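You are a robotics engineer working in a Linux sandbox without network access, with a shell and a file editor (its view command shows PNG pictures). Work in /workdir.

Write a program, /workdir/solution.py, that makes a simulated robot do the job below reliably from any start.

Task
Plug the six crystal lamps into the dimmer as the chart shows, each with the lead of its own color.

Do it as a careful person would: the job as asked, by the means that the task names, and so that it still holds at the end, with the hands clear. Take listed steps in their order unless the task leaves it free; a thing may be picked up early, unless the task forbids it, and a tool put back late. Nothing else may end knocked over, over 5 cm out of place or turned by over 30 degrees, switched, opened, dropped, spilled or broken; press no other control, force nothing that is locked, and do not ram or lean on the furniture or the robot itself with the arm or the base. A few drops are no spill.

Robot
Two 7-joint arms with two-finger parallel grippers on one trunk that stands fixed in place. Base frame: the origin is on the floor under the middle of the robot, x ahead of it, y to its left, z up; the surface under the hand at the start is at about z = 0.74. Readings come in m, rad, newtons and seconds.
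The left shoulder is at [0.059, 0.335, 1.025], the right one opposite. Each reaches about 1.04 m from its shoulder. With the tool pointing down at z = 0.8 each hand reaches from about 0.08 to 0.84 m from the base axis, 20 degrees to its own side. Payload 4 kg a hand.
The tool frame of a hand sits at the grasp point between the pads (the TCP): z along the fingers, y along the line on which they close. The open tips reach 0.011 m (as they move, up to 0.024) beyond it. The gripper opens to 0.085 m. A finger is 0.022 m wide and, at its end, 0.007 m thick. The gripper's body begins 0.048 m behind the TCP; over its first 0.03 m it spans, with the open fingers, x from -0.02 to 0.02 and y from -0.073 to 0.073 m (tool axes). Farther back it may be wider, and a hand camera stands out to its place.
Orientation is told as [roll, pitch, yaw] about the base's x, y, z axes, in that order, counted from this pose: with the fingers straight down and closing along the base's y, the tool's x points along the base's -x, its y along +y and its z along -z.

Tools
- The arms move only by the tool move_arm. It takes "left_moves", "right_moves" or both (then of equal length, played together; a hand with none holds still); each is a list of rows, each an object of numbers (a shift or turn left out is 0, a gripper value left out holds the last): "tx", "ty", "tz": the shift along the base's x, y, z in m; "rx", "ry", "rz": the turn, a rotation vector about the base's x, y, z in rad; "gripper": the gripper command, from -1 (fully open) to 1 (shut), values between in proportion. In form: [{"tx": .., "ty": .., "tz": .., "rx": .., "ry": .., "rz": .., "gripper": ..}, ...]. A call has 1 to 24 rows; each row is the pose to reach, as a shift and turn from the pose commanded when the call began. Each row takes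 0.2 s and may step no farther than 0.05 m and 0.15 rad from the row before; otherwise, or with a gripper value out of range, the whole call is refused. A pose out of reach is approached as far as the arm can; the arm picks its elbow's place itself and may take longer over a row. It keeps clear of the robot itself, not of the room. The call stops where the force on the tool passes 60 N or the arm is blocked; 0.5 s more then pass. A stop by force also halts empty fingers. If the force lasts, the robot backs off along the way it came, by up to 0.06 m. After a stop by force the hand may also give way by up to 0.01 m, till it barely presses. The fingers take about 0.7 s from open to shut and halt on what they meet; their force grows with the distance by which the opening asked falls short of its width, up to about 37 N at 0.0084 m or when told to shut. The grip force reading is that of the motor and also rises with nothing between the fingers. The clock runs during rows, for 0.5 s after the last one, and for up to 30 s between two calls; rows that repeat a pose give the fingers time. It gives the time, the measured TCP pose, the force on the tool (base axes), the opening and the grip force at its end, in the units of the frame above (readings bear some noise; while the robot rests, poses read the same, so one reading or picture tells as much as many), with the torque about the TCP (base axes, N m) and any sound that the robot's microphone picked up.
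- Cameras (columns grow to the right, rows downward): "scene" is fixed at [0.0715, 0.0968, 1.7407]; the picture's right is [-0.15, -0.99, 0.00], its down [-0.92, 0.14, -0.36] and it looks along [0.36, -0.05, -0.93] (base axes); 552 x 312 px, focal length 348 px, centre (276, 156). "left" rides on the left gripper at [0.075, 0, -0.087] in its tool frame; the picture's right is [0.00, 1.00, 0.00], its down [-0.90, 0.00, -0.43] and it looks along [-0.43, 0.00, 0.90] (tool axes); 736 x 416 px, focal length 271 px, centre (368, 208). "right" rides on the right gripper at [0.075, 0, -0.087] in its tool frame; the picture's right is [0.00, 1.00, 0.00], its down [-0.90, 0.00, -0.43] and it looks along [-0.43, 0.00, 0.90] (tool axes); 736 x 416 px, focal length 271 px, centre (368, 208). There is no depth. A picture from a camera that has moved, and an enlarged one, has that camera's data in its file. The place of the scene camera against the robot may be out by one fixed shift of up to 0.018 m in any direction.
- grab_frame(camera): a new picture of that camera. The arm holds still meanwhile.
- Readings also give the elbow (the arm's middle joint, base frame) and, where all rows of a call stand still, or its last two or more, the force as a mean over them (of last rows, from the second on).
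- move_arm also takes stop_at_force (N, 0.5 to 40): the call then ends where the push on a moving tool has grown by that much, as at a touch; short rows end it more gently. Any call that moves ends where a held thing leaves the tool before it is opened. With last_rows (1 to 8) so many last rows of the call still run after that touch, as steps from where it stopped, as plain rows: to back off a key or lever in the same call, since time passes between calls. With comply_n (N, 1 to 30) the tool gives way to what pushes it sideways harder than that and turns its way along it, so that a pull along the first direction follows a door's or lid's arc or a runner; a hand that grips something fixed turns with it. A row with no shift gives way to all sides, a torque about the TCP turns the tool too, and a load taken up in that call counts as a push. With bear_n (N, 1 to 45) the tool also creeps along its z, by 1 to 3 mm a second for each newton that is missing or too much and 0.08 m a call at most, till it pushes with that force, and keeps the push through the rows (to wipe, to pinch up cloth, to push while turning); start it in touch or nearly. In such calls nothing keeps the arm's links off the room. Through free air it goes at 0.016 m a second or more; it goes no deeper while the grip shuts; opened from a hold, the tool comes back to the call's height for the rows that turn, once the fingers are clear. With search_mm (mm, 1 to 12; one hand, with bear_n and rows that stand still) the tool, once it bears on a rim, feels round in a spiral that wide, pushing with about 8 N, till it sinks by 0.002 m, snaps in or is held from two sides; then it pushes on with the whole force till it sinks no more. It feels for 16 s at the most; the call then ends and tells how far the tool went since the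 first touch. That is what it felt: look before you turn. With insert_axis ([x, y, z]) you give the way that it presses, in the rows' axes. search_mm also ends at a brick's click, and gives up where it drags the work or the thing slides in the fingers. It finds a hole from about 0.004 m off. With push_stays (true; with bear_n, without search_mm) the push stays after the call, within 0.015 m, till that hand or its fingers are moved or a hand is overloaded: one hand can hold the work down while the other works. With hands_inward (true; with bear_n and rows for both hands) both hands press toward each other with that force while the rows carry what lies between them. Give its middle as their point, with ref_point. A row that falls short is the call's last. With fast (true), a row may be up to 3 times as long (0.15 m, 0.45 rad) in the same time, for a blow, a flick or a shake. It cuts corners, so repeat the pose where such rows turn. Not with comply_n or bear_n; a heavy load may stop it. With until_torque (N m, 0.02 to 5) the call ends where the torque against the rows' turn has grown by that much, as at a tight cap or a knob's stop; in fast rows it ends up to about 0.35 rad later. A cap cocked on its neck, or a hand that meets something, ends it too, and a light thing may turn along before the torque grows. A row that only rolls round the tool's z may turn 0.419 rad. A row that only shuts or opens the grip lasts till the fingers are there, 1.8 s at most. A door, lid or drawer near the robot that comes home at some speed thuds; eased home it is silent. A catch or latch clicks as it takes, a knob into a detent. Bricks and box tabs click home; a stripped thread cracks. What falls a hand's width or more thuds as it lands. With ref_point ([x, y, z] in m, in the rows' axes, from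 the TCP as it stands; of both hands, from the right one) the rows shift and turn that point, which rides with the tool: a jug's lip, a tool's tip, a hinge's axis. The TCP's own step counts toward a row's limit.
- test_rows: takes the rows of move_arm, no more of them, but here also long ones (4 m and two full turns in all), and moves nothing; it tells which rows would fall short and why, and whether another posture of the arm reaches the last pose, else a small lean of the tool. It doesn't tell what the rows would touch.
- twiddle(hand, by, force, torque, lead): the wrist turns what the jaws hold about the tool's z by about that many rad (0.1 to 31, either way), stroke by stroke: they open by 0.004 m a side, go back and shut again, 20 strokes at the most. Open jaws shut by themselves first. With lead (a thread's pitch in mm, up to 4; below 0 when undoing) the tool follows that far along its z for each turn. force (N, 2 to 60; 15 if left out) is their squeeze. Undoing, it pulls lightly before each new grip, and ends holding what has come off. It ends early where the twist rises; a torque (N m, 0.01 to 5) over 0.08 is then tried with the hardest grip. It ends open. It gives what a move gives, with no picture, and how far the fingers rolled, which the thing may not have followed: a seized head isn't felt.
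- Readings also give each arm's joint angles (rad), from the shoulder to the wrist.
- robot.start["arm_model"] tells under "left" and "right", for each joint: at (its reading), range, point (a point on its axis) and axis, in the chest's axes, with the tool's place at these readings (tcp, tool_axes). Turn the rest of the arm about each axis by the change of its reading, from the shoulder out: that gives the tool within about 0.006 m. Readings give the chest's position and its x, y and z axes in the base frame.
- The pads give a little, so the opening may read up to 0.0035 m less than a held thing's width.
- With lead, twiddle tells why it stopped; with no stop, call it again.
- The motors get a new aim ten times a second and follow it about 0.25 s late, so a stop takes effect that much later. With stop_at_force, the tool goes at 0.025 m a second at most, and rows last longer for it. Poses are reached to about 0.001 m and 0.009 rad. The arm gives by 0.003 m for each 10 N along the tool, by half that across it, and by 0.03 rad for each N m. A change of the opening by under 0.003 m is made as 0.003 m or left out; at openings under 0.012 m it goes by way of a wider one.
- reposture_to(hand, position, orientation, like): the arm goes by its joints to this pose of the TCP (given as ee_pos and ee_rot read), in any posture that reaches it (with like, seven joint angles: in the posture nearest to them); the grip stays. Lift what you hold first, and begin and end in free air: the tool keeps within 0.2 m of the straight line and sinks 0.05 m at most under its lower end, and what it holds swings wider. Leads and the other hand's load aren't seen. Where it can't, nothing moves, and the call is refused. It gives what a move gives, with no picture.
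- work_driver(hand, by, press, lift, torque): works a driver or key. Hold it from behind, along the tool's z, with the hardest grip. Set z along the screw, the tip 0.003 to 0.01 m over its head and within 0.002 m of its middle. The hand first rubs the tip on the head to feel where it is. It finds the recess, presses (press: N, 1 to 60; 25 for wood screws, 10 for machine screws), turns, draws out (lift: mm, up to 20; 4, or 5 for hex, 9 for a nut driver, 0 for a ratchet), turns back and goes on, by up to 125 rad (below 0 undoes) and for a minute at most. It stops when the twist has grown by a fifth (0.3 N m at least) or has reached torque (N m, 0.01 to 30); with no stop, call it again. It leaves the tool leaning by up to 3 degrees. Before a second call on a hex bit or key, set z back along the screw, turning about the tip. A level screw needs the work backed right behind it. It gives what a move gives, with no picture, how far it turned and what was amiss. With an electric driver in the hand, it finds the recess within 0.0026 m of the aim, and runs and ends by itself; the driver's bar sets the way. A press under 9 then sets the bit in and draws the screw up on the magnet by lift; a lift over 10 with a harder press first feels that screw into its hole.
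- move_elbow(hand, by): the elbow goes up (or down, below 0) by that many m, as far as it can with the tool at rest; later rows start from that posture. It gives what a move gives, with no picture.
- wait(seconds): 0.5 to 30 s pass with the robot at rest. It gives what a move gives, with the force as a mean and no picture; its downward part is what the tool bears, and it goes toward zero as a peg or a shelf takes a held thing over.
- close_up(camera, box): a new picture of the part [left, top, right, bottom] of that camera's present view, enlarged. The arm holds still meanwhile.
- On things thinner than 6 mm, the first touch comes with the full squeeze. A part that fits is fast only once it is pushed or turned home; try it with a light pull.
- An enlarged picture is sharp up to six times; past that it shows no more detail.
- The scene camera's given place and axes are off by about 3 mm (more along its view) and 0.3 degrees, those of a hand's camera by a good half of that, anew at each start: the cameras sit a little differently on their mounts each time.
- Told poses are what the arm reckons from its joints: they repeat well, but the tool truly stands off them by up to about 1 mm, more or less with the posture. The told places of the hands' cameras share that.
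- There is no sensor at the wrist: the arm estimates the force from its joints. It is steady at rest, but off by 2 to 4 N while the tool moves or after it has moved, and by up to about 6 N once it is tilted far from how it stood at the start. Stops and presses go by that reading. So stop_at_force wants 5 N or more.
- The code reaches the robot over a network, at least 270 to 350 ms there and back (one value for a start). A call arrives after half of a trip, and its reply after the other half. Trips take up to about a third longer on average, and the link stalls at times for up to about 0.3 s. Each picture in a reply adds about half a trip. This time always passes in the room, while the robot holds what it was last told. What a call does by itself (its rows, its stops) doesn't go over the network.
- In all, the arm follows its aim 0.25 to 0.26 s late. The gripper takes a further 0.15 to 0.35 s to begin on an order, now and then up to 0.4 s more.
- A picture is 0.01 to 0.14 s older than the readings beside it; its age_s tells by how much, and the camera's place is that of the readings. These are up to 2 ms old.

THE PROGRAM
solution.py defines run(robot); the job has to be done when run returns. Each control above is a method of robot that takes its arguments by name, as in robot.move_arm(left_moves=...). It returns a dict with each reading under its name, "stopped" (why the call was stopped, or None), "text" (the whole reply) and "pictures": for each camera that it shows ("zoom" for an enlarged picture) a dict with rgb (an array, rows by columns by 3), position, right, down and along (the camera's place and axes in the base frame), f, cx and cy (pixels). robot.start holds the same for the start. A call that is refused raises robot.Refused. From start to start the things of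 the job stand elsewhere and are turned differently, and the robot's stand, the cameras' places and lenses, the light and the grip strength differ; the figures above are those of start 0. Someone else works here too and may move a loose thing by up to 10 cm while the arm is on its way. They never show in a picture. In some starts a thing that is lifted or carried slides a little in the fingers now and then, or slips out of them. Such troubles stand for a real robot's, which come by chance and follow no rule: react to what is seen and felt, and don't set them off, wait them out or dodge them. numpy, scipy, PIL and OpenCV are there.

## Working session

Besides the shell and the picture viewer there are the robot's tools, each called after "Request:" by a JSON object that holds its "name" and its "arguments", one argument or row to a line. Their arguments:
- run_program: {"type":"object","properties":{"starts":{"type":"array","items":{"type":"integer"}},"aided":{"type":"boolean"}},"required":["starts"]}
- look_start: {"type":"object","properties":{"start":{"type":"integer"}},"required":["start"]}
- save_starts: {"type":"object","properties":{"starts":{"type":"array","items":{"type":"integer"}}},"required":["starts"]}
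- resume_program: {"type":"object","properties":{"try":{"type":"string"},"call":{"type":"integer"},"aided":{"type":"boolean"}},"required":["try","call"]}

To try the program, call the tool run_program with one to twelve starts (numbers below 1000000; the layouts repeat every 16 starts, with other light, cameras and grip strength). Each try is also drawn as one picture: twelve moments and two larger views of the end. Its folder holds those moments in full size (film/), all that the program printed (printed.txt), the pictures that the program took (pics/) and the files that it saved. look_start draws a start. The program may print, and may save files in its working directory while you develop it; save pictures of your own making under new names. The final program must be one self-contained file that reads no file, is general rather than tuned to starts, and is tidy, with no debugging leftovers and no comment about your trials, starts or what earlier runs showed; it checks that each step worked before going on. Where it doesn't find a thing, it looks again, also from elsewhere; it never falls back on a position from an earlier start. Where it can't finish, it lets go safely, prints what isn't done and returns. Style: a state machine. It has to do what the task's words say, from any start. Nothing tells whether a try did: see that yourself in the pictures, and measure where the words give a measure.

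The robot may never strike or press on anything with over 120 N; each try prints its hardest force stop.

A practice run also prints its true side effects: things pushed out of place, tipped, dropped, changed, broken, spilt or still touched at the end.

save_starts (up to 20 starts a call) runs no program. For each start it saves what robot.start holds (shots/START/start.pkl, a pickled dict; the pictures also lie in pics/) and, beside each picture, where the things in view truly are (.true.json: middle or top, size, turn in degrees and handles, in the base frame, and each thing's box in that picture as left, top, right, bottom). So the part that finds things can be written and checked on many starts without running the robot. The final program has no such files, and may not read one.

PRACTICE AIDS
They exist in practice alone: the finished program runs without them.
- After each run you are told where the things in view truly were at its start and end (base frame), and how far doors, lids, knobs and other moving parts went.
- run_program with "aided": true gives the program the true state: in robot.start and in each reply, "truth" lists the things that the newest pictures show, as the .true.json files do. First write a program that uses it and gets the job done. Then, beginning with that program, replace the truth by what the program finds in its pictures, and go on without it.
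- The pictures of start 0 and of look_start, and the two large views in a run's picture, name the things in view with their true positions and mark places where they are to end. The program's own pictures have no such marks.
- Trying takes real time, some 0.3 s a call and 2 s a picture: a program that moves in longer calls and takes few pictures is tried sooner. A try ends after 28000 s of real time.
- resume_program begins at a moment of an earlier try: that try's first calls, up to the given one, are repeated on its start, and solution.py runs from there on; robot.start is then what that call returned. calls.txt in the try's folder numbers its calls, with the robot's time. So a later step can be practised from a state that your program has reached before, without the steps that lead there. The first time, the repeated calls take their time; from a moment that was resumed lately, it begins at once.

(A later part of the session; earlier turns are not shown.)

```bash
cd /workdir && cat src/f_job.py
```

```text
# Gripper commands. NARROW fits round a plug; ASTRIDE fits round its boot, but not round its body.
OPEN, NARROW, ASTRIDE, SHUT = -1.0, 0.45, 0.82, 1.0
PITCH = -0.1
FINGER_REACH, FINGER_HALF_WIDTH = 0.024, 0.011
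TUG = 13  # The pull at which a cord counts as caught, in N.
GIVE = 0.0006  # How far the arm yields to a push toward the row, in m for each N.
MOST_ATTEMPTS, MOST_CHECKS, MOST_TROUBLES = 25, 10, 30
# The corners of the fingertips, the knuckles, the gripper's body and its camera, in the tool's frame.
HAND_OUTLINE = np.array([[x * a, y * b, z] for a in (-1, 1) for b in (-1, 1) for x, y, z in (
    (0.011, 0.019, 0.024), (0.015, 0.04, -0.025), (0.02, 0.065, -0.06), (0.04, 0.05, -0.1))]
    + [[0.1, -0.025, -0.07], [0.1, 0.025, -0.07]])
# Views of the row for the left hand: how far in front of it, how far out from its middle, height, pitch and yaw.
SURVEY_VIEWS = ((0.12, 0.15, 0.95, -0.6, 0.0), (0.08, 0.03, 0.83, -0.65, 0.0), (0.07, 0.12, 0.85, -0.5, 0.5),
                (0.07, 0.19, 0.86, -0.45, -0.5), (0.10, 0.30, 0.93, -0.45, 0.0), (0.04, 0.32, 0.87, -0.3, 0.0))
SEARCH_VIEWS = ((0.06, 0.36, 0.88, 0.0, 0.0), (0.06, 0.21, 0.88, 0.0, 0.0), (0.06, 0.06, 0.88, 0.0, 0.0),
                (0.13, 0.10, 0.92, 0.1, 0.0), (0.12, 0.30, 0.92, 0.2, 0.0))
CHECK_VIEWS = ((0.03, 0.32, 0.87, -0.3, 0.0), (0.03, 0.20, 0.87, -0.3, 0.0), (0.03, 0.05, 0.87, -0.3, 0.0))
# Shifts of the viewpoint for a second and a third look.
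OTHER_LOOKS = np.array([[0.0, 0.0, 0.0], [-0.02, -0.04, -0.02], [-0.01, 0.03, 0.02]])
# Where the plug is aimed at, against the socket's middle. The hand dips under the push, so the aim is high.
AIMS = np.outer([0.0011, -0.0012, 0.0032], Z)

Grip = namedtuple("Grip", "position axes point yaw")


def grip_at(point, yaw, pitch, clearance):
    """A grip with the fingertips on both sides of that point, that far above the table."""
    axes = orientation(pitch, yaw)
    tips = np.append(point[:2], TABLE_Z + clearance + FINGER_HALF_WIDTH * abs(np.sin(pitch)))
    return Grip(tips - FINGER_REACH * axes[:, 2], axes, point, yaw)


class Job:
    """The state machine. Each state is a method that returns the next state."""

    def __init__(self, robot):
        self.sounds = []
        self.arms = {hand: Arm(robot, hand, self.sounds) for hand in HANDS}
        self.face_x, self.middle_y = 0.5, 0.0
        self.ports = self.lamps = None
        # A lead's end is named (colour, "lamp") or (colour, "port").
        self.sockets = {}
        self.done, self.pressed = set(), set()
        self.attempts, self.tows = Counter(), Counter()
        self.troubles = self.checks = 0
        self.views, self.false_sightings, self.missed_grips = [], [], []
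        self.arm = self.end = self.plug = self.grip = self.around = None
        # While a plug is held: the tool's position and axes in that plug's frame, as four columns.
        self.hold = None

    def run(self):
        state = self.find_row
        while state is not None:
            try:
                state = state()
            except Trouble:
                self.troubles += 1
                state = self.recover if self.troubles < 2 * MOST_TROUBLES else self.report

    # Helpers

    def rest(self, arm, out=0.30):
        position, axes = np.array([self.face_x - 0.08, out * arm.side, 1.04]), orientation(0.2)
        if not (arm.is_at(position, axes, 0.005) and arm.posture_is_sound):
            arm.rise(0.88)
            arm.mend_posture()
            arm.move(position, axes, NARROW)

    def tour(self, arm, stops, shift=np.zeros(3)):
        """Pictures from those stops along the arm's half of the row."""
        pictures = []
        for back, out, height, pitch, yaw in stops:
            position = np.array([self.face_x - back, self.middle_y + out * arm.side, height]) + shift
            arm.glide(position, orientation(pitch, yaw * arm.side), OPEN)
            pictures.append(arm.picture())
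        self.rest(arm)
        return pictures

    def clears_row(self, position, axes):
        points = position + HAND_OUTLINE @ axes.T
        beyond, height = points[:, 0] - self.face_x, points[:, 2] - TABLE_Z
        return not ((beyond > -0.003) & (height < 0.073) | (beyond > 0.012) & (height < 0.135)).any()

    def loose_plugs(self, view, colour):
        """The plugs of that colour in that view, without those that sit in their sockets."""
        homes = [view.project(self.sockets[end] + HOME) for end in self.done if end[0] == colour]
        return [plug for plug in view.plugs(colour) if all(
            np.linalg.norm(view.project(plug.centre) - home) * np.linalg.norm(plug.centre - view.origin)
            > 0.016 * view.f for home in homes)]

    def clutter(self, centre, yaw):
        """How much of the place for a plug and the fingers is taken up by other leads."""
        grid = patch(centre * [1, 1, 0] + LYING_Z * Z, yaw, (-0.03, 0.03), (-0.022, 0.022), 0.002)
        view = min(self.views, key=lambda view: np.linalg.norm(view.origin - centre))
        return view.sample(view.share(self.plug.colour)[1], grid).mean()

    def strain(self, centre):
        """How much too far that place for the plug is from the socket that holds the lead's other end."""
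        anchor = other_end(self.end)
        return max(np.linalg.norm(centre - self.sockets[anchor]) - 0.28, 0) if anchor in self.done else 0

    # States

    def find_row(self):
        """Finds out roughly where the row of sockets stands."""
        for arm in self.arms.values():
            self.rest(arm, 0.36)
        arm = self.arms["right"]
        for shift in OTHER_LOOKS:
            arm.move(np.array([0.41, 0.0, 0.95]) + shift, orientation(-0.6), OPEN)
            view = View(arm.picture())
            face_x = face_distance(view)
            rings = [] if face_x is None else [point for _, point in ring_peaks(view, face_x, 0.012)]
            if len(rings) >= len(COLOURS):
                ports, _ = split_row(np.array(sorted(rings, key=lambda point: -point[1])))
                self.face_x, self.middle_y = face_x, ports[:, 1].mean()
                return self.measure_row
        return self.finish

    def measure_row(self):
        """Measures the sockets with both hands' cameras and tells the lamps by their colours."""
        pictures = []
        for shift in OTHER_LOOKS:
            for hand in ("right", "left"):
                pictures += [(hand, picture) for picture in self.tour(self.arms[hand], SURVEY_VIEWS, shift)]
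            measured = locate_sockets(pictures, self.face_x)
            if measured is None:
                continue
            sockets, errors = measured
            self.ports, lamps = split_row(sockets)
            colours = lamp_colours([View(picture, errors[hand]) for hand, picture in pictures], lamps)
            if colours is not None:
                self.face_x, self.lamps = sockets[:, 0].mean(), dict(zip(colours, lamps))
                for hand, arm in self.arms.items():
                    arm.errors = errors[hand]
                return self.read_plan
        return self.finish

    def read_plan(self):
        """Reads from the chart which port belongs to which lamp."""
        arm, middle = self.arms["right"], self.ports.mean(axis=0)
        self.rest(self.arms["left"], 0.36)
        for shift in np.concatenate([OTHER_LOOKS, 2 * OTHER_LOOKS[1:]]):
            arm.move(np.array([0.41, 0.0, 0.95]) + shift, orientation(-0.6), OPEN)
            column, row = View(arm.picture(), arm.errors).project(middle + 0.015 * Z)
            digits = port_digits(View(arm.picture((column - 130, row - 73, column + 130, row + 73)), arm.errors),
                                 self.ports)
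            arm.move(np.array([0.44, 0.0, 1.22]) + shift)
            plan = read_chart(View(arm.picture((128, 0, 608, 271))), digits)
            if plan is not None:
                for colour, lamp in self.lamps.items():
                    self.sockets[colour, "lamp"], self.sockets[colour, "port"] = lamp, self.ports[plan[colour]]
                return self.look
        return self.finish

    def look(self):
        """Looks over the table from above."""
        if "pop" in self.sounds or self.done == set(self.sockets):
            return self.check
        self.views = []
        for arm in self.arms.values():
            self.rest(arm)
            self.views.append(LeadView(arm.picture(), arm.errors, self.face_x))
        return self.choose() or self.search

    def search(self):
        """Looks from closer by for plugs that didn't show from above."""
        for arm in self.arms.values():
            self.views += [LeadView(picture, arm.errors, self.face_x) for picture in self.tour(arm, SEARCH_VIEWS)]
        return self.choose() or self.check

    def choose(self):
        """Pairs the loose plugs with their sockets, left with left, and picks the one to go next."""
        loose = {}
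        for colour in COLOURS:
            ends = [end for end in self.sockets if end[0] == colour and end not in self.done]
            seen = [plug for view in self.views for plug in self.loose_plugs(view, colour)] if ends else []
            plugs, false = [], [plug for plug in self.false_sightings if plug.colour == colour]
            for plug in sorted(seen, key=lambda plug: plug.misfit):
                is_new = all(np.linalg.norm(plug.centre - known.centre) > 0.012 for known in plugs + false)
                if is_new and len(plugs) < len(ends):
                    plugs.append(plug)
            if plugs:
                ways = np.square([[plug.centre[1] - self.sockets[end][1] for end in ends] for plug in plugs])
                loose.update({ends[j]: plugs[i] for i, j in zip(*linear_sum_assignment(ways))})
        loose = {end: plug for end, plug in loose.items() if self.attempts[end] < MOST_ATTEMPTS}
        if not loose:
            return None
        costs = order_costs(loose, self.sockets, self.done)
        self.end = min(loose, key=lambda end: costs[end] + loose[end].misfit + 0.1 * self.attempts[end])
        self.plug = loose[self.end]
        self.attempts[self.end] += 1
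        self.pressed.clear()
        self.take_arm(self.plug.centre[1], self.sockets[self.end][1])
        return self.approach

    def take_arm(self, *places):
        """Picks the arm for work at these places along the row, and gets the other one out of its way."""
        self.arm, idle = (self.arms[hand] for hand in (HANDS if sum(places) > 0 else HANDS[::-1]))
        self.rest(idle, 0.40 if min(place * self.arm.side for place in places) < -0.05 else 0.30)

    def approach(self):
        """Hovers over the plug till a close look shows it where it was expected."""
        arm, sighting = self.arm, self.plug
        yaw = arm.yaw_for(wrap(2 * self.plug.yaw) / 2)
        for _ in range(4):
            pitch = next((pitch for pitch in (PITCH, 0.1) if arm.reaches(
                *grip_at(self.plug.centre, yaw, pitch, 0.07)[:2])), 0.3)
            position, axes, _, _ = grip_at(self.plug.centre + 0.008 * heading(yaw), yaw, pitch, 0.075)
            while not self.clears_row(position, axes):
                position = position - 0.005 * X
            present_yaw = arm.read("ee_rot")[2]
            if np.linalg.norm((position - arm.position)[:2]) > 0.05 or abs(yaw - present_yaw) > 0.5:
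                arm.move(np.append(position[:2], 0.9), orientation(pitch, (yaw + present_yaw) / 2))
                arm.move(arm.position, axes)
            arm.move(position, axes, NARROW)
            view = LeadView(arm.picture(), arm.errors, self.face_x)
            plugs = self.loose_plugs(view, self.plug.colour)
            if not plugs:
                break
            expected = self.plug.centre
            self.plug = min(plugs, key=lambda plug: np.linalg.norm(plug.centre - expected) + 0.1 * plug.misfit)
            hovered, yaw = yaw, arm.yaw_for(self.plug.yaw)
            if np.linalg.norm(self.plug.centre - expected) < 0.012 and abs(yaw - hovered) < 0.3:
                self.around = Surroundings(view, self.plug, {colour for colour, _ in self.done})
                return self.plan_grip
        self.false_sightings.append(sighting)
        return self.look

    def possible_grip(self, point, yaw, clearance):
        for pitch in (PITCH, 0.0, 0.15, 0.3):
            grip = grip_at(point, self.arm.yaw_for(yaw), pitch, clearance)
            if self.arm.reaches(grip.position, grip.axes) and self.clears_row(grip.position, grip.axes):
                return grip
        return None

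    def plan_grip(self):
        """Takes the plug by its body where nothing is in the fingers' way. Otherwise it is towed clear first.

        A cord that seems to hang beside the plug may just lie there, so after a tow the grasp is tried all the same.
        """
        plug, around = self.plug, self.around
        options = []
        for behind, aside in itertools.product((0.004, 0.0, 0.008), (0.0, -0.004, 0.004)):
            grip = self.possible_grip(plug.centre + plug_axes(plug.yaw) @ [-behind, aside, 0.0], plug.yaw, 0.004)
            along = (-behind - 0.012, -behind + 0.012)
            beside = max(around.taken(plug.centre, plug.yaw, along, across)[0]
                         for across in ((aside - 0.02, -0.008), (0.009, aside + 0.021)))
            hanging = around.taken(plug.centre, plug.yaw, along, (aside - 0.015, aside + 0.0155))[1]
            tows_needed = 3 if beside > 150 or around.covered(along) else 1 if hanging > 12 else 0
            if grip is not None and self.tows[self.end] >= tows_needed:
                oddness = 10000 * abs(aside) + 5000 * abs(behind - 0.004)
                options.append((beside + hanging + oddness + 200 * self.misses(grip, 0.003), grip))
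        if not options:
            return self.tow
        self.grip = min(options, key=lambda option: option[0])[1]
        return self.grasp

    def misses(self, grip, reach):
        """How often a grip has failed near that one."""
        return sum(np.linalg.norm(grip.point - missed.point) < reach for missed in self.missed_grips)

    def close_on(self, grip, force, gaps):
        """Lowers the fingers to that grip and shuts them. Tells whether they hold a thing as wide as they should."""
        arm = self.arm
        arm.move(grip.position + 0.02 * Z, grip.axes)
        arm.glide(grip.position, grip.axes, stop_at_force=force)
        if arm.position[2] < grip.position[2] + 0.002:
            arm.grip(SHUT)
            if gaps[0] < arm.gap < gaps[1]:
                return True
        self.missed_grips.append(grip)
        return False

    def let_go(self):
        self.arm.grip(NARROW)
        self.hold = None
        self.arm.glide(self.arm.position + 0.035 * Z, step=0.012)

    def bring(self, position, axes=None):
        """Moves the held plug. That ends in trouble where the cord tugs or the plug is lost."""
        self.arm.move(position, axes, step=0.02, stop_at_force=TUG)
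        if not self.arm.holds_plug or np.linalg.norm(self.arm.read("ft_force")) > TUG:
            raise Trouble("the plug is lost or its cord is caught")

    def hand_pose(self, centre, yaw=0.0):
        """The tool's pose that puts the held plug there."""
        pose = plug_axes(yaw) @ self.hold
        return centre + pose[:, 0], pose[:, 1:]

    def grasp(self):
        """Takes the plug, draws its tip out from under what lies ahead, and lifts it."""
        arm, plug = self.arm, self.plug
        self.tows[self.end] = 0
        if not self.close_on(self.grip, 12, PLUG_GAPS):
            self.let_go()
            return self.tow if self.attempts[self.end] > 1 else self.look
        self.hold = plug_axes(plug.yaw).T @ np.column_stack([arm.position - plug.centre, self.grip.axes])
        self.hold[1, 0] = 0.0
        if max(self.around.taken(plug.centre, plug.yaw, (0.008, 0.028), (-0.006, 0.006))) > 10:
            self.bring(arm.position - 0.02 * heading(plug.yaw) + 0.002 * Z)
        self.bring(arm.position + 0.03 * Z)
        fit_to_insert = self.hold[0, 1] < 0 and self.hold[0, 3] > -0.01
        return self.carry if fit_to_insert else self.lay_down

    def tow(self):
        """Takes the cord where it lies free and pulls the plug out to a clearer place."""
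        arm, plug, around = self.arm, self.plug, self.around
        self.tows[self.end] += 1
        options = []
        for index, (point, yaw) in enumerate(around.cord[2:24]):
            grip = self.possible_grip(point, wrap(yaw), 0.0005)
            if grip is not None:
                crowding = max(around.taken(point, yaw, (-0.013, 0.013), (-0.017, 0.017)))
                options.append((crowding + 200 * self.misses(grip, 0.012) + 2 * index, grip, yaw))
        if not options:
            return self.look
        _, self.grip, yaw = min(options, key=lambda option: option[0])

        def cost(way):
            centre, position = plug.centre + way, self.grip.position + way
            possible = arm.reaches(position, self.grip.axes) and self.clears_row(position, self.grip.axes)
            off_ground = max(0.33 - centre[0], centre[0] - (self.face_x - 0.07), 0)
            return (max(around.taken(centre, plug.yaw, (-0.02, 0.025), (-0.02, 0.02))) + 500 * (not possible)
                    + 5000 * (off_ground + self.strain(centre)) + 400 * np.linalg.norm(way))

        way = min((aside * heading(yaw + np.pi / 2) - back * heading(yaw)
                   for back in (0.025, 0.04, 0.055, 0.07) for aside in (0.0, -0.015, 0.015, -0.03, 0.03)), key=cost)
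        if self.close_on(self.grip, 8, CORD_GAPS):
            arm.glide(arm.position + 0.003 * Z)
            arm.glide(arm.position + way, step=0.01, stop_at_force=TUG)
        self.let_go()
        return self.look

    def carry(self):
        """Brings the plug before its socket, over the other cords."""
        position, axes = self.hand_pose(self.sockets[self.end] + [-0.08, 0.0, 0.04])
        self.bring(np.array([min(self.arm.position[0], position[0]), self.arm.position[1], position[2]]))
        self.bring(position, axes)
        self.bring(position + [0.045, 0.0, -0.02], axes)
        return self.insert

    def push(self, distance, slope, force):
        """Pushes toward the row with up to that force, and tells whether a plug snapped home."""
        steps = 0.002 * np.arange(1, int(distance / 0.002) + 2)
        heard = len(self.sounds)
        self.arm.rows([{"tx": step, "tz": step * slope} for step in steps[:24].tolist()], stop_at_force=force)
        if not self.arm.reply["stopped"]:
            self.arm.rows([{"tx": min(GIVE * float(self.arm.read("ft_force")[0]), 0.0)}])
        return "snap" in self.sounds[heard:]

    def barrel_is_in(self):
        """Feels whether the held plug has entered its socket, for then it can't be moved sideways."""
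        start = self.arm.position
        self.arm.rows([{"tx": -0.0015, "ty": side} for side in (0.0, 0.002, 0.004, 0.005)], stop_at_force=8)
        held = bool(self.arm.reply["stopped"])
        self.arm.glide(start - 0.001 * X)
        return held

    def insert(self):
        """Pushes the plug in till it snaps. Where it stays on the rim, the aim is shifted."""
        arm = self.arm
        home, axes = self.hand_pose(self.sockets[self.end] + HOME)
        for aim in AIMS:
            for gap in (0.008, 0.005, 0.003):
                arm.glide(home + aim - (BARREL_LENGTH + gap) * X, axes, step=0.01, stop_at_force=12)
            for slope, force in ((0.06, 15), (0.12, 26)):
                if arm.holds_plug and self.push(home[0] - arm.position[0] + GIVE * force, slope, force):
                    self.done.add(self.end)
                    self.let_go()
                    return self.look
            if not arm.holds_plug:
                return self.recover
            if arm.position[0] > home[0] - 0.007 and self.barrel_is_in():
                self.push(0.015, 0.06, 15)
                self.let_go()
                return self.seat
        arm.glide(home - 0.03 * X, axes, step=0.01)
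        self.bring(home + [-0.06, 0.0, 0.03], axes)
        return self.lay_down

    def press_home(self, end):
        """Pushes a plug that sits in its socket from behind, with the fingers astride its boot. Tells if it is home."""
        arm, axes = self.arm, orientation(PITCH)
        tips = self.sockets[end] - (2 * BODY_HALF[0] + FINGER_HALF_WIDTH) * X - 0.002 * Z
        home = tips - FINGER_REACH * axes[:, 2]
        arm.move(home + [-0.011, 0.0, 0.035], axes, NARROW)
        arm.glide(home - 0.011 * X, axes, step=0.01, stop_at_force=10)
        arm.grip(ASTRIDE)
        for force in (20, 32, 40):
            snapped = self.push(home[0] - arm.position[0] + GIVE * force + 0.004, 0.06, force)
            if snapped or arm.position[0] > home[0] - 0.001:
                break
        is_home = snapped or abs(arm.position[0] - home[0] - 0.001) < 0.003
        arm.glide(arm.position - 0.003 * X)
        self.let_go()
        return is_home

    def seat(self):
        """Presses home a plug that the grip couldn't push all the way."""
        if not self.press_home(self.end):
            return self.check
        self.done.add(self.end)
        return self.look

    def lay_down(self):
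        """Lays the held plug on a free place, pointing at the row as far as the wrist allows."""
        arm = self.arm
        backward = self.hold[0, 1] > 0
        yaw = wrap(arm.YAW_RANGE[arm.hand][int(self.plug.yaw < 0)] + np.pi) if backward else 0.0

        def cost(spot):
            pose = self.hand_pose(spot, yaw)
            possible = arm.reaches(*pose) and self.clears_row(*pose)
            way = np.linalg.norm(spot - arm.position)
            return self.clutter(spot, yaw) + 0.2 * way + 2 * self.strain(spot) + (not possible)

        spots = patch(np.array([self.face_x, arm.position[1], LYING_Z]), 0.0, (-0.16, -0.065), (-0.12, 0.121), 0.01)
        position, axes = self.hand_pose(min(spots.reshape(-1, 3), key=cost), yaw)
        self.bring(position + 0.045 * Z, axes)
        arm.glide(position, axes, step=0.01, stop_at_force=8)
        self.let_go()
        return self.look

    def check(self):
        """Looks whether each socket holds a plug of the right colour."""
        if "pop" in self.sounds:
            self.pressed.clear()
        self.sounds.clear()
        self.false_sightings.clear()
        self.checks += 1
        views = []
        for arm in self.arms.values():
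            self.rest(arm)
        for arm in self.arms.values():
            views += [LeadView(picture, arm.errors, self.face_x) for picture in self.tour(arm, CHECK_VIEWS)]
        self.done = set()
        for end, socket in self.sockets.items():
            view = min(views, key=lambda view: abs(view.origin[1] - socket[1]))
            if view.plugged_misfit(end[0], socket) < 0.55:
                self.done.add(end)
        if self.done == set(self.sockets):
            return self.firm
        return self.look if self.checks < MOST_CHECKS else self.finish

    def firm(self):
        """Presses every plug once more, since a tug on a cord may have drawn one out a little."""
        for end in sorted(self.done - self.pressed, key=lambda end: -self.sockets[end][1]):
            self.take_arm(self.sockets[end][1])
            if self.arm.position[2] > 0.9:
                self.arm.move(self.sockets[end] + [-0.06, 0.0, 0.12], orientation(PITCH))
            if self.press_home(end):
                self.pressed.add(end)
            else:
                self.done.discard(end)
        all_home = self.done == set(self.sockets) and "pop" not in self.sounds
        return self.finish if all_home or self.checks >= MOST_CHECKS else self.check

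    def recover(self):
        """Slackens the cord, puts down what is held, and starts over from a look."""
        arm = self.arm
        if self.hold is not None and arm.holds_plug and arm.position[2] > self.grip.position[2] + 0.01:
            back = np.clip(self.grip.position[1] - arm.position[1], -0.04, 0.04)
            arm.glide(np.array([min(arm.position[0], self.face_x - 0.07), arm.position[1] + back, arm.position[2]]))
            arm.glide(np.append(arm.position[:2], self.grip.position[2]), step=0.01, stop_at_force=8)
        if arm is not None:
            self.let_go()
        if self.troubles > MOST_TROUBLES:
            return self.finish
        return self.look if self.sockets else self.find_row

    def finish(self):
        for arm in self.arms.values():
            self.rest(arm)
        return self.report

    def report(self):
        if not self.sockets:
            print("Nothing is plugged in: the sockets or the chart could not be made out.")
        for colour, place in sorted(set(self.sockets) - self.done):
            print(f"Not done: the {colour} lead isn't in its {place}.")


def run(robot):
    Job(robot).run()
```

```bash
cd /workdir && cat src/a_base.py src/e_arm.py && cat t_fit.py t_fit2.py && cat devwrap.py devrun.py
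```

```text
"""Plug six crystal lamps into a dimmer as the chart shows, each with the lead of its own colour."""
import functools
import itertools
from collections import Counter, namedtuple

import cv2
import numpy as np
from scipy.ndimage import map_coordinates
from scipy.optimize import least_squares, linear_sum_assignment
from scipy.spatial.transform import Rotation

HANDS = ("left", "right")
SIDE = {"left": 1.0, "right": -1.0}
X, Y, Z = np.eye(3)
# An arm's errors are the shift and the turn of its camera on the mount, and an offset for each of its joints.
NO_ERRORS = np.zeros(13)

TABLE_Z = 0.74
SOCKET_Z = TABLE_Z + 0.030
RING_RADIUS = 0.010

COLOURS = ("purple", "yellow", "green", "pink", "blue", "white")
PALETTE = np.array([[0.47, 0.35, 0.75], [1.0, 0.85, 0.2], [0.3, 0.65, 0.44],
                    [1.0, 0.59, 0.76], [0.24, 0.38, 0.8], [1.0, 1.0, 1.0]])


def orientation(pitch=0.0, yaw=0.0, roll=0.0):
    """The tool's axes as columns. With a pitch below zero the fingers point forward."""
    return Rotation.from_euler("xyz", [roll, pitch, yaw]).as_matrix() @ np.diag([-1.0, 1.0, -1.0])


def heading(yaw):
    return np.array([np.cos(yaw), np.sin(yaw), 0.0])


def wrap(angle):
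    return (angle + np.pi) % (2 * np.pi) - np.pi


def true_pose(position, axes, twists, errors):
    """A pose that an arm reckons, corrected by the errors of its joint readings."""
    spin, drift = (errors[6:] @ twists).reshape(2, 3)
    return position + np.cross(spin, position) + drift, Rotation.from_rotvec(spin).as_matrix() @ axes


class View:
    """A picture with its camera's pose, corrected by the errors of that arm."""

    def __init__(self, picture, errors=NO_ERRORS):
        self.rgb = picture["rgb"]
        told = np.column_stack([picture["right"], picture["down"], picture["along"]])
        position, axes = true_pose(np.asarray(picture["position"]), told, picture["twists"], errors)
        self.origin = position + axes @ errors[:3]
        self.axes = axes @ Rotation.from_rotvec(errors[3:6]).as_matrix()
        self.f = picture["f"]
        self.centre = np.array([picture["cx"], picture["cy"]]) - 0.5

    def project(self, points):
        local = (np.asarray(points) - self.origin) @ self.axes
        return self.centre + self.f * local[..., :2] / np.maximum(local[..., 2:], 1e-3)

    def rays(self):
        """The unit direction of every pixel."""
        rows, columns = np.indices(self.rgb.shape[:2])
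        local = np.dstack([columns - self.centre[0], rows - self.centre[1], np.full(rows.shape, self.f)])
        rays = local @ self.axes.T
        return rays / np.linalg.norm(rays, axis=2, keepdims=True)

    def rectify(self, corner, across, down, size):
        """The picture laid on a plane, and where it is valid. One pixel steps by across or down."""
        columns, rows = np.meshgrid(np.arange(size[0]), np.arange(size[1]))
        uv = self.project(corner + columns[..., None] * across + rows[..., None] * down).astype(np.float32)
        valid = ((uv >= 0) & (uv <= np.array(self.rgb.shape[1::-1]) - 1)).all(axis=-1)
        image = cv2.remap(self.rgb, uv[..., 0], uv[..., 1], cv2.INTER_LINEAR)
        return image.astype(np.float32), valid

    def shows(self, points):
        uv = self.project(points)
        return ((uv >= 0) & (uv <= np.array(self.rgb.shape[1::-1]) - 1)).all(axis=-1)

    def clear_of_fingers(self, points):
        """Which points lie in that part of the picture which the fingers never cover."""
        return self.shows(points) & (self.project(points)[..., 1] - self.centre[1] < 0.07 * self.f)


# What the fingers' opening may read with a plug, and with a cord, between them.
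PLUG_GAPS, CORD_GAPS = (0.011, 0.0145), (0.0005, 0.02)


class Trouble(Exception):
    """A move did not get where it was meant to."""


class Arm:
    """One arm with its gripper and its camera."""

    # Postures to keep near: the left elbow is tucked in, for it would otherwise swing out into the room.
    POSTURE = {"left": [0.9, 0.5, 0.7, 2.2, 1.8, -0.3, 0.9], "right": [-0.6, 0.6, -1.1, 1.4, 0.4, 1.6, 2.6]}
    # How far each joint may go past zero from there, and a free place and pitch at which to take that posture.
    LEEWAY = np.array([2.0, 0.0, 0.5, 0.0, 0.3, 0.3, 2.2])
    POSTURE_POSE = {"left": ([0.42, 0.2, 0.92], -0.45), "right": ([0.42, -0.3, 1.06], 0.1)}
    YAW_RANGE = {"left": (-2.2, 2.2), "right": (-2.2, 1.3)}

    def __init__(self, robot, hand, sounds):
        self.robot, self.hand, self.side, self.sounds = robot, hand, SIDE[hand], sounds
        self.reply = robot.start
        self.errors = NO_ERRORS
        self.posture_is_sound = False

    def call(self, control, **arguments):
        """Works a control, and notes where a plug is heard to snap in or to pop out."""
        try:
            reply = getattr(self.robot, control)(**arguments)
        except self.robot.Refused as refusal:
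            raise Trouble(str(refusal)) from refusal
        self.sounds.extend(sound for sound in ("pop", "snap") if sound in str(reply.get("heard")))
        return reply

    def read(self, name):
        return np.array(self.reply[f"{self.hand}_{name}"])

    def twists(self):
        """For each joint, how a turn of it moves the hand: the spin, and the drift of the base's origin."""
        model = self.robot.start["arm_model"][self.hand]
        turn, shift = np.transpose(self.reply["chest axes"]), np.array(self.reply["chest position"])
        twists = []
        for axis, point, angle in zip(model["axis"], model["point"], self.read("joint angles") - model["at"]):
            axis, point = turn @ axis, turn @ point + shift
            twists.append(np.append(axis, np.cross(point, axis)))
            step = Rotation.from_rotvec(angle * axis).as_matrix()
            turn, shift = step @ turn, step @ (shift - point) + point
        return np.array(twists)

    @property
    def holds_plug(self):
        return self.gap > PLUG_GAPS[0]

    def pose(self):
        roll, pitch, yaw = self.read("ee_rot")
        return true_pose(self.read("ee_pos"), orientation(pitch, yaw, roll), self.twists(), self.errors)

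    @property
    def position(self):
        return self.pose()[0]

    @property
    def axes(self):
        return self.pose()[1]

    @property
    def gap(self):
        return float(self.read("finger_gap"))

    def reaches(self, position, axes):
        """Whether the wrist keeps far enough from the shoulder at that pose."""
        return np.linalg.norm(position - 0.31 * axes[:, 2] - [0.059, 0.335 * self.side, 1.025]) > 0.255

    def yaw_for(self, yaw):
        """The hand's yaw for a thing with that heading. It is the reverse one where the wrist doesn't turn so far."""
        low, high = self.YAW_RANGE[self.hand]
        return yaw if low <= yaw <= high else wrap(yaw + np.pi)

    def rows(self, rows, **options):
        self.reply = self.call("move_arm", **{f"{self.hand}_moves": rows}, **options)

    def glide(self, position, axes=None, grip=None, step=0.045, **options):
        """Goes straight to a pose, and tells whether it got there."""
        axes = self.axes if axes is None else axes
        shift, turn = position - self.position, Rotation.from_matrix(axes @ self.axes.T).as_rotvec()
        count = min(int(max(np.linalg.norm(shift) / step, np.linalg.norm(turn) / 0.14)) + 1, 24)
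        rows = [dict(zip(("tx", "ty", "tz", "rx", "ry", "rz"), (np.append(shift, turn) * (i + 1) / count).tolist()))
                for i in range(count)]
        if grip is not None:
            rows[0]["gripper"] = grip
        self.rows(rows, **options)
        return not self.reply["stopped"] and self.is_at(position, axes, 0.005)

    def is_at(self, position, axes, tolerance):
        turn = Rotation.from_matrix(axes @ self.axes.T).magnitude()
        return np.linalg.norm(position - self.position) < tolerance and turn < 12 * tolerance

    def move(self, position, axes=None, grip=None, tolerance=0.005, **options):
        """Goes to a pose in free air."""
        axes = self.axes if axes is None else axes
        for _ in range(3):
            self.glide(position, axes, grip, **options)
            if self.reply["stopped"]:
                raise Trouble(f"the {self.hand} arm was stopped")
            if self.is_at(position, axes, tolerance):
                return
        if not self.is_at(position, axes, 0.005):
            self.posture_is_sound = False
            raise Trouble(f"the {self.hand} arm can't reach {np.round(position, 2)}")

    def rise(self, height):
        if self.position[2] < height - 0.005:
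            self.glide(np.append(self.position[:2], height))

    def grip(self, value):
        self.rows([{"gripper": value}])

    def mend_posture(self):
        """Takes the arm's posture anew where that is unknown, has been left, or has let a move fall short."""
        strayed = (self.read("joint angles") * np.sign(self.POSTURE[self.hand]) < -self.LEEWAY).any()
        if strayed or self.read("elbow")[1] > 0.44 or not self.posture_is_sound:
            position, pitch = self.POSTURE_POSE[self.hand]
            self.glide(np.array(position), orientation(pitch))
            self.reply = self.call("reposture_to", hand=self.hand, position=position, orientation=[0.0, pitch, 0.0],
                                   like=self.POSTURE[self.hand])
            self.posture_is_sound = True

    def picture(self, box=None):
        """What the hand's camera sees, or that part of it enlarged."""
        if box is None:
            picture = self.call("grab_frame", camera=self.hand)["pictures"][self.hand]
        else:
            picture = self.call("close_up", camera=self.hand, box=[int(edge) for edge in box])["pictures"]["zoom"]
        return dict(picture, twists=self.twists())
import sys,glob,pickle,types,importlib.util
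from ana import *
from multiprocessing import Pool
def mod(p):
    s=importlib.util.spec_from_file_location('m',p); m=importlib.util.module_from_spec(s); s.loader.exec_module(m); return m
N=mod('/workdir/solution.py')
def collect(run):
    L=loadlog(run); add_twists(L,run,N.Arm); T=pickle.load(open(f'runs/{run}/trace.pkl','rb')); out=[]
    for t in T:
        if t['state']=='approach' and t['n0']<700:
            for i in range(t['n0'],t['n1']):
                if L[i][0]=='grab_frame':
                    r=L[i][2]; h=t['hand']; tr=[(np.array(u['centre']),np.radians(u['yaw']+90)) for u in r['truth'] if u['name']==t['end'][0]+' plug' and u['centre'][2]<0.756]
                    if tr: out.append((run,i+1,r['pictures'][h],t['mounts'][h],t['F'],t['end'][0],tr,np.array(t['plug'][2])))
    return out
if __name__=='__main__':
    runs=[r[5:] for a in sys.argv[1:] for r in sorted(glob.glob(f'runs/{a}*'))]
    A=sum(Pool(6).map(collect,runs),[]); pickle.dump(A,open('/tmp/close.pkl','wb')); print(len(A))
import sys,pickle,time,numpy as np
from t_fit import mod
from multiprocessing import Pool
N=mod('/workdir/solution.py')
A=pickle.load(open('/tmp/close.pkl','rb'))
def one(k):
    run,i,pic,err,F,col,tr,exp=A[k]; v=N.LeadView(pic,err,F); t0=time.time(); ps=v.plugs(col); dt=round(time.time()-t0,1)
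    if not ps: return None
    p=min(ps,key=lambda p:np.linalg.norm(p.centre-exp)+0.1*p.misfit); c,y=min(tr,key=lambda t:np.linalg.norm(t[0]-p.centre))
    return (round(float(np.linalg.norm((c-p.centre)[:2])*1000),1),round(float(np.degrees(N.wrap(y-p.yaw)))),round(float(p.misfit),2),dt,len(N.Surroundings(v,p,set()).cord))
if __name__=='__main__':
    ks=[k for k in range(len(A)) if (A[k][0][4:],A[k][1]) in {('start0',343),('start10',366),('start100',92),('start100',94),('start101',338)} or A[k][0].endswith('112') and A[k][5]=='purple' and A[k][1]<420]
    for k,r in zip(ks,Pool(2).map(one,ks)): print(A[k][0][4:],A[k][1],A[k][5],r)

# ---------------- development only ----------------
import pickle as _pk, time as _tm, traceback as _tb
class _Log:
    def __init__(s,robot):
        s._r=robot; s.start=robot.start; s.Refused=robot.Refused; s.log=[]; s.truth=robot.start.get('truth'); s.tag=None; s.n=0
    def __getattr__(s,name):
        def call(**kw):
            r=getattr(s._r,name)(**kw); s.n+=1
            q={k:v for k,v in r.items() if k!='pictures'}
            q['pictures']={c:{k:(v if k!='rgb' else cv2.imencode('.png',v)[1].tobytes()) for k,v in p.items()} for c,p in r.get('pictures',{}).items()}
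            s.truth=r.get('truth',s.truth); s.log.append((name,kw,q,s.tag)); return r
        return call
    def save(s): _pk.dump(s.log,open('log.pkl','wb'))
_STATES='find_row measure_row read_plan look search approach plan_grip grasp tow carry insert seat lay_down check firm recover finish'.split()
def _traced(robot,job,trace):
    _pm=LeadView.plugged_misfit; job.fits={}
    def pm(view,colour,socket):
        m=_pm(view,colour,socket); e=[e for e,s in job.sockets.items() if s is socket][0]; job.fits={**job.fits,e:(round(float(m),2),0)}; return m
    LeadView.plugged_misfit=pm
    def wrap_state(name,f):
        def g():
            robot.tag=name; n0=robot.n; err=None; nxt=None
            try:
                nxt=f(); return nxt
            except Trouble as e:
                err=str(e); raise
            finally:
                trace.append(dict(state=name,n0=n0,n1=robot.n,err=err,end=job.end,plug=job.plug and tuple(job.plug),hand=job.arm and job.arm.hand,grip=job.grip and tuple(job.grip),
                  hold=job.hold,done=set(job.done),fits=getattr(job,'fits',None),attempts=Counter(job.attempts),F=job.face_x,mid=job.middle_y,sockets=job.sockets,mounts={h:a.errors for h,a in job.arms.items()}))
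        return g
    for name in _STATES:
        if hasattr(job,name): setattr(job,name,wrap_state(name,getattr(job,name)))
def run(robot):
    robot=_Log(robot); job=Job(robot); trace=[]; _traced(robot,job,trace)
    try: job.run()
    except Exception: open('crash.txt','w').write(_tb.format_exc()); print('CRASH')
    finally:
        robot.save(); _pk.dump(trace,open('trace.pkl','wb'))
```

```bash
cd /workdir && cat src/b_rings.py src/c_survey.py; cat tr.py; cat pv.py; cat ev.py
```

```text
def ring_peaks(view, face_x, reach):
    """Matches of a socket's light ring on the plane x = face_x, within reach of its height: (match, point)."""
    step, half = 0.0008, 16
    radius = np.hypot(*np.mgrid[-half:half + 1, -half:half + 1]) * step
    template = cv2.GaussianBlur(((radius > 0.0038) & (radius < RING_RADIUS)).astype(np.float32), (0, 0), 1.0)
    margin = half + int(reach / step)
    corner = np.array([face_x, -0.6, SOCKET_Z - margin * step])
    image, valid = view.rectify(corner, Y * step, Z * step, (1500, 2 * margin + 1))
    match = cv2.matchTemplate(image[..., 2].copy(), template, cv2.TM_CCOEFF_NORMED)
    whole = cv2.erode(valid.astype(np.uint8), np.ones(template.shape, np.uint8))[half:-half, half:-half]
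    match[whole == 0] = 0
    rows, columns = np.nonzero((match > 0.7) & (match == cv2.dilate(match, np.ones((21, 21), np.uint8))))
    return [(match[r, c], corner + ((c + half) * Y + (r + half) * Z) * step) for r, c in zip(rows, columns)]


def face_distance(view):
    """How far ahead the row of sockets stands, or None."""
    distances = np.arange(0.40, 0.72, 0.003)
    scores = [sum(match - 0.65 for match, _ in ring_peaks(view, x, 0.001)) for x in distances]
    return distances[np.argmax(scores)] if max(scores) > 0.5 else None


def ring_pixel(view, point):
    """Where the middle of the ring near that point lies in the picture, from its outer edge; None if it is covered."""
    blue = view.rgb[..., 2].astype(np.float32)
    angles = np.linspace(0, 2 * np.pi, 48, endpoint=False)
    radii = np.arange(0.0065, 0.0135, 0.0001)
    spokes = np.outer(np.cos(angles), Y) + np.outer(np.sin(angles), Z)
    basis = np.column_stack([np.ones_like(angles), spokes[:, 1:]])
    for _ in range(3):
        uv = view.project(point + radii[None, :, None] * spokes[:, None])
        profile = map_coordinates(blue, [uv[..., 1], uv[..., 0]], order=1, mode="nearest")
        fall = -np.gradient(cv2.GaussianBlur(profile, (15, 1), 3), axis=1)
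        weight = np.clip(fall - 0.5 * fall.max(axis=1, keepdims=True), 1e-9, None)
        edge = weight @ radii / weight.sum(axis=1)
        circle = np.linalg.lstsq(basis, edge, rcond=None)[0]
        point = point + circle[1] * Y + circle[2] * Z
    return view.project(point) if np.std(edge - basis @ circle) < 0.0004 else None


def ring_groups(pictures, face_x, errors, reach):
    """The rings that each camera sees within that reach to its sides, grouped by socket: (y, hand, picture, pixel)."""
    sightings = []
    for hand, picture in pictures:
        view = View(picture, errors[hand])
        for match, point in ring_peaks(view, face_x, 0.015):
            pixel = ring_pixel(view, point) if match > 0.85 and abs(point[1] - view.origin[1]) < reach else None
            if pixel is not None:
                sightings.append((point[1], hand, picture, pixel))
    groups = []
    for sighting in sorted(sightings, key=lambda sighting: -sighting[0]):
        if not groups or groups[-1][-1][0] - sighting[0] > 0.012:
            groups.append([])
        groups[-1].append(sighting)
    return groups


def locate_sockets(pictures, face_x):
    """From pictures of the row, given as (hand, picture): its sockets from left to right, and both arms' errors.

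    These errors misplace far rings most, so the fit begins with the near ones. It gives None where it fails.
    """
    def unpack(values):
        x, slant, z = values[26:29]
        return np.array([[x + slant * y, y, z] for y in values[29:]]), dict(zip(HANDS, values[:26].reshape(2, 13)))

    def misses(values, groups):
        sockets, errors = unpack(values)
        views = {id(picture): View(picture, errors[hand]) for hand, picture in pictures}
        pixels = [views[id(picture)].project(socket) - pixel
                  for socket, group in zip(sockets, groups) for _, _, picture, pixel in group]
        expected = [60 * values[:26], [200 * values[27]], np.full(12, 800 * (values[28] - SOCKET_Z))]
        return np.concatenate([np.ravel(pixels), *expected])

    values = np.concatenate([NO_ERRORS, NO_ERRORS, [face_x, 0, SOCKET_Z]])
    for reach in (0.08, 0.16, 0.4):
        groups = ring_groups(pictures, values[26], unpack(values)[1], reach)
        guess = np.concatenate([values[:29], [np.median([sighting[0] for sighting in group]) for group in groups]])
        fit = least_squares(misses, guess, x_scale=0.001, loss="soft_l1", f_scale=0.4, args=(groups,), max_nfev=25)
        values = fit.x
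    return unpack(values) if len(groups) == 2 * len(COLOURS) and np.median(np.abs(fit.fun)) < 0.4 else None


def split_row(sockets):
    """The dimmer's ports are the closest run of sockets. The others belong to the lamps."""
    count = len(COLOURS)
    first = min(range(len(sockets) - count + 1), key=lambda i: sockets[i, 1] - sockets[i + count - 1, 1])
    return sockets[first:first + count], np.concatenate([sockets[:first], sockets[first + count:]])


def tint(rgb):
    """Colours, given as parts of white, as two log ratios of hue and a lightly weighted brightness."""
    red, green, blue = np.moveaxis(np.log(np.asarray(rgb) + 0.08), -1, 0)
    return np.stack([red - green, blue - green, 0.2 * (red + green + blue)], axis=-1)


def pair_up(cost, margin):
    """The cheapest pairing of rows with columns, or None unless every other is dearer by the margin."""
    rows, columns = linear_sum_assignment(cost)
    for row, column in zip(rows, columns):
        barred = cost.copy()
        barred[row, column] = 1e6
        if barred[linear_sum_assignment(barred)].sum() < cost[rows, columns].sum() + margin:
            return None
    return columns


def name_colours(samples):
    """The names of six sampled colours, each name used once; None if that isn't clear."""
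    cost = np.linalg.norm(tint(samples)[:, None] - tint(PALETTE)[None], axis=-1)
    order = pair_up(cost, 0.2)
    return None if order is None else [COLOURS[i] for i in order]


def deepest_colour(image, white):
    """The colour of the most colourful fifth of an image, as parts of white."""
    pixels = image.reshape(-1, 3) / np.maximum(white, 1)
    return np.median(pixels[np.argsort(np.ptp(pixels, axis=1))[-len(pixels) // 5:]], axis=0)


def lamp_colours(views, lamps):
    """Each lamp's colour, from the label above its socket against the socket's light ring."""
    samples = []
    for socket in lamps:
        seen = []
        for view in views:
            if view.clear_of_fingers(socket + np.array([[0, -0.02, 0.028], [0, 0.02, 0.028], [0, 0, -0.01]])).all():
                label, _ = view.rectify(socket + [0, -0.02, 0.0155], Y * 0.0005, Z * 0.0005, (81, 28))
                ring, _ = view.rectify(socket + [0, -0.002, 0.006], Y * 0.001, Z * 0.001, (5, 3))
                seen.append(deepest_colour(label, np.median(ring, axis=(0, 1))))
        if not seen:
            return None
        samples.append(np.median(seen, axis=0))
    return name_colours(samples)


def glyph(grey):
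    """The light digit in an upright grey image, brought to a standard place, size and slant; None if there is none."""
    low, high = np.percentile(grey, [15, 97])
    level = np.clip((grey - low) / max(high - low, 1.0), 0, 1)
    count, labels, stats, _ = cv2.connectedComponentsWithStats((level > 0.5).astype(np.uint8))
    if count < 2:
        return None
    largest = labels == 1 + np.argmax(stats[1:, cv2.CC_STAT_AREA])
    level = (level * cv2.dilate(largest.astype(np.uint8), np.ones((5, 5), np.uint8))).astype(np.float32)
    moments = cv2.moments(level)
    middle = np.array([moments["m10"], moments["m01"]]) / moments["m00"]
    spread = np.array([[moments["mu20"], moments["mu11"]], [moments["mu11"], moments["mu02"]]]) / moments["m00"]
    scale = np.linalg.cholesky(spread[::-1, ::-1] + 0.1 * np.eye(2))[::-1, ::-1] / 7
    shape = cv2.warpAffine(level, np.column_stack([scale, middle - scale @ [16, 16]]), (33, 33),
                           flags=cv2.INTER_LINEAR | cv2.WARP_INVERSE_MAP)
    shape = cv2.GaussianBlur(shape, (0, 0), 1.2).ravel()
    return (shape - shape.mean()) / np.linalg.norm(shape - shape.mean())


def port_digits(view, ports):
    """The digit that is printed above each port."""
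    step = 0.0004
    return [glyph(view.rectify(port + [0, 0.013, 0.0355], -Y * step, -Z * step, (65, 58))[0].mean(axis=2))
            for port in ports]


def chart_badges(rgb):
    """The chart's column of dark number badges, each as its middle and its half sides (right and down)."""
    bright = cv2.GaussianBlur(rgb.max(axis=2), (0, 0), 0.6)
    for part, gap in itertools.product((0.5, 0.42, 0.58, 0.35, 0.65), (19, 25, 13)):
        dark = (bright < part * np.percentile(bright, 95)).astype(np.uint8)
        solid = cv2.morphologyEx(dark, cv2.MORPH_OPEN, np.ones((4, 4), np.uint8))
        solid = cv2.morphologyEx(solid, cv2.MORPH_CLOSE, np.ones((1, gap), np.uint8))
        solid = cv2.morphologyEx(solid, cv2.MORPH_OPEN, np.ones((3, 11), np.uint8))
        badges = []
        for outline in cv2.findContours(solid, cv2.RETR_LIST, cv2.CHAIN_APPROX_NONE)[0]:
            area = cv2.contourArea(cv2.convexHull(outline))
            if not 300 < area < 6000:
                continue
            corners = cv2.boxPoints(cv2.minAreaRect(outline))
            right, down = sorted(np.diff(corners[:3], axis=0) / 2, key=lambda half: -abs(half[0]))
            wide, high = np.linalg.norm(right), np.linalg.norm(down)
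            if area > 3.2 * wide * high and 1.0 < wide / high < 2.0 and cv2.contourArea(outline) > 0.7 * area:
                badges.append((corners.mean(axis=0), right * np.sign(right[0]), down * np.sign(down[1])))
        for middle, right, down in badges:
            column = [badge for badge in badges if abs(np.linalg.norm(badge[1]) / np.linalg.norm(right) - 1) < 0.25
                      and abs((badge[0] - middle) @ right) < 2 * right @ right]
            if len(column) == len(COLOURS):
                return column
    return []


def read_chart(view, digits):
    """For each colour, the index of the port whose digit the chart shows beside that colour's bar; or None."""
    upright = np.ascontiguousarray(view.rgb[::-1, ::-1])
    badges = chart_badges(upright)
    if not badges or any(digit is None for digit in digits):
        return None

    def cut(badge, across, down):
        middle, right, below = badge
        grid = (middle + across[None, :, None] * right + down[:, None, None] * below).astype(np.float32)
        return cv2.remap(upright, grid[..., 0], grid[..., 1], cv2.INTER_LINEAR).astype(np.float32)

    shown, bars = [], []
    for badge in badges:
        shown.append(glyph(cut(badge, np.linspace(-0.7, 0.7, 52), np.linspace(-0.85, 0.85, 48)).mean(axis=2)))
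        beside = cut(badge, np.linspace(-3.0, -1.4, 12), np.linspace(-0.9, 0.9, 30)).reshape(-1, 3)
        bars.append(deepest_colour(beside, np.percentile(beside, 75, axis=0)))
    if any(digit is None for digit in shown):
        return None
    colours, ports = name_colours(bars), pair_up(1 - np.array(shown) @ np.array(digits).T, 0.08)
    return None if colours is None or ports is None else dict(zip(colours, ports))
import sys,pickle,glob,os,numpy as np
from ana import extra
np.set_printoptions(precision=1,suppress=True,linewidth=200)
def show(run,verbose):
    T=pickle.load(open(f'{run}/trace.pkl','rb')); L=pickle.load(open(f'{run}/log.pkl','rb'))
    if os.path.exists(f'{run}/crash.txt'): print(open(f'{run}/crash.txt').read()[-500:])
    tt=[r['time'] for _,_,r,_ in L if 'time' in r][-1]
    print('==',run,'calls',len(L),'t %.0f'%tt,'done',len(T[-1]['done']),'F %.4f mid %.3f'%(T[-1]['F'],T[-1]['mid']))
    line='';odd=False
    def flush():
        nonlocal line,odd
        if line and (verbose or odd): print(line)
        line='';odd=False
    for k,t in enumerate(T):
        s=t['state']; calls=L[t['n0']:t['n1']]; h=t['hand']
        heard=''.join(f"<{r['heard']}@{t['n0']+i+1}>" for i,(_,_,r,_) in enumerate(calls) if r.get('heard') and r['heard']!='snap')
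        if s in('look','search','check','find_row'): flush()
        if s=='look':
            if k+1<len(T) and T[k+1]['state']=='approach': line=f"{t['n0']} {t['end'][0]}-{t['end'][1][0]} {h[0].upper()} ({t['plug'][2][0]-t['F']:.3f},{t['plug'][2][1]:.3f}) y{t['plug'][3]:.1f} m{t['plug'][0]:.2f}"
        elif s=='approach':
            n=sum(c[0]=='grab_frame' for c in calls); line+=f" ap{n} y{t['plug'][3]:.1f} m{t['plug'][0]:.2f}"
            if T[k+1]['state']!='plan_grip': line+=' LOST'; odd=True
        elif s=='grasp':
            g=[r[h+'_finger_gap'] for _,kw,r,_ in calls if kw.get(h+'_moves')==[{'gripper':1.0}]]; line+=f" g@{t['n0']} "+('%.1f'%(g[0]*1000) if g else 'STOP'); odd|=t['hold'] is None
        elif s in('insert','seat'):
            hold=[u['hold'] for u in T[:k] if u['hold'] is not None][-1][:,0]; home=t['sockets'][t['end']]-[0.013,0,0]+(hold if s=='insert' else [-0.0264,0,0.021]); line+=f" {s}@{t['n0']}"
            P=[(r,kw) for _,kw,r,_ in calls if kw.get('stop_at_force',0)>=13]
            for r,kw in P: line+=' %s%s'%(str((np.array(r[h+'_ee_pos'])-home)*1000).replace('  ',' '),'S' if 'snap' in str(r.get('heard')) else '' if r['stopped'] else '~')
            odd|=len(P)>2 or t['end'] not in t['done'] or s=='seat'
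        elif s=='check':
            line+=f"check@{t['n0']} "+' '.join(f"{e[0][:2]}{e[1][0]}:{m},{d}" for e,(m,d) in (t['fits'] or {}).items() if verbose or 0.35<m<0.75); odd=True
        elif s=='firm':
            line+=' firm:'
            for _,kw,r,_ in calls:
                if kw.get('stop_at_force',0)>=13:
                    hh='left' if 'left_moves' in kw else 'right'; line+=' %.1f%s%s'%((r[hh+'_ee_pos'][0]-t['F']+0.0394)*1000,'S' if 'snap' in str(r.get('heard')) else '' if r['stopped'] else '~','' if kw['stop_at_force']==20 else '!')
        elif s in('plan_grip','carry','finish'): pass
        elif s in('find_row','measure_row','read_plan'): line+=f" {s}:{t['n1']-t['n0']}"
        else: line+=f" {s.upper()}@{t['n0']}"; odd=True
        if heard: line+=heard; odd=True
        if t['err']: line+=f" ERR[{s}@{t['n1']}: {t['err']}]"; odd=True
    flush()
if __name__=='__main__':
    v='-v' in sys.argv
    for a in sys.argv[1:]:
        if a!='-v':
            for run in sorted(glob.glob(f'runs/{a}*')):
                if os.path.exists(run+'/trace.pkl'): show(run,v)
import sys
from ana import *
from mont import mont
# pv.py run:call[:x0,y0,x1,y1] ...   (pictures turned upright)
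ims=[];C={}
for a in sys.argv[1:]:
    run,c,*box=a.split(':'); c=int(c)
    if run not in C: C[run]=loadlog(run)
    L=C[run]
    i=max(i for i in range(c) if L[i][0] in('grab_frame','close_up')) if not L[c-1][2]['pictures'] else c-1
    P=L[i][2]['pictures']; cam=L[i][1].get('camera'); p=P.get('zoom') or P.get(cam) or P[box[0] if box and box[0] in P else list(P)[0]]
    im=p['rgb'][:250,120:616] if not box else p['rgb']
    im=np.ascontiguousarray(im[::-1,::-1,::-1]); cv2.putText(im,f'{run[-7:]} {i+1}',(4,14),0,0.45,(0,255,255),1); ims.append(im)
mont(ims,'v/a.png',2 if len(ims)<5 else 3,736 if len(ims)<5 else 600,False)
import sys
from ana import *
np.set_printoptions(precision=3,suppress=True,linewidth=200)
L=loadlog(sys.argv[1]); a,b=int(sys.argv[2]),int(sys.argv[3]); col=sys.argv[4] if len(sys.argv)>4 else None
for i in range(a-1,b):
    n,kw,r,tag=L[i]; h='left' if 'left_moves' in kw or kw.get('camera')=='left' or kw.get('hand')=='left' else 'right'
    s=f"{i+1} {tag} {n[:4]} {h[0]}"
    if h+'_ee_pos' in r: s+=f" {np.array(r[h+'_ee_pos'])} {np.round(r[h+'_ee_rot'],2)} F{np.round(r[h+'_ft_force']).astype(int)} g{r[h+'_finger_gap']*1000:.1f} {r['stopped'] or ''} {r.get('heard') or ''} "+' '.join(x[:110] for x in extra(r) if 'reach' in x or 'short' in x or 'lean' in x)
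    if col and 'truth' in r: s+=' '+' '.join(f"{np.round(np.array(t['centre'])*1000,1)}y{t['yaw']+90:.0f}t{t.get('tilt',0):.0f}" for t in r['truth'] if t['name']==col+' plug')
    print(s)
```

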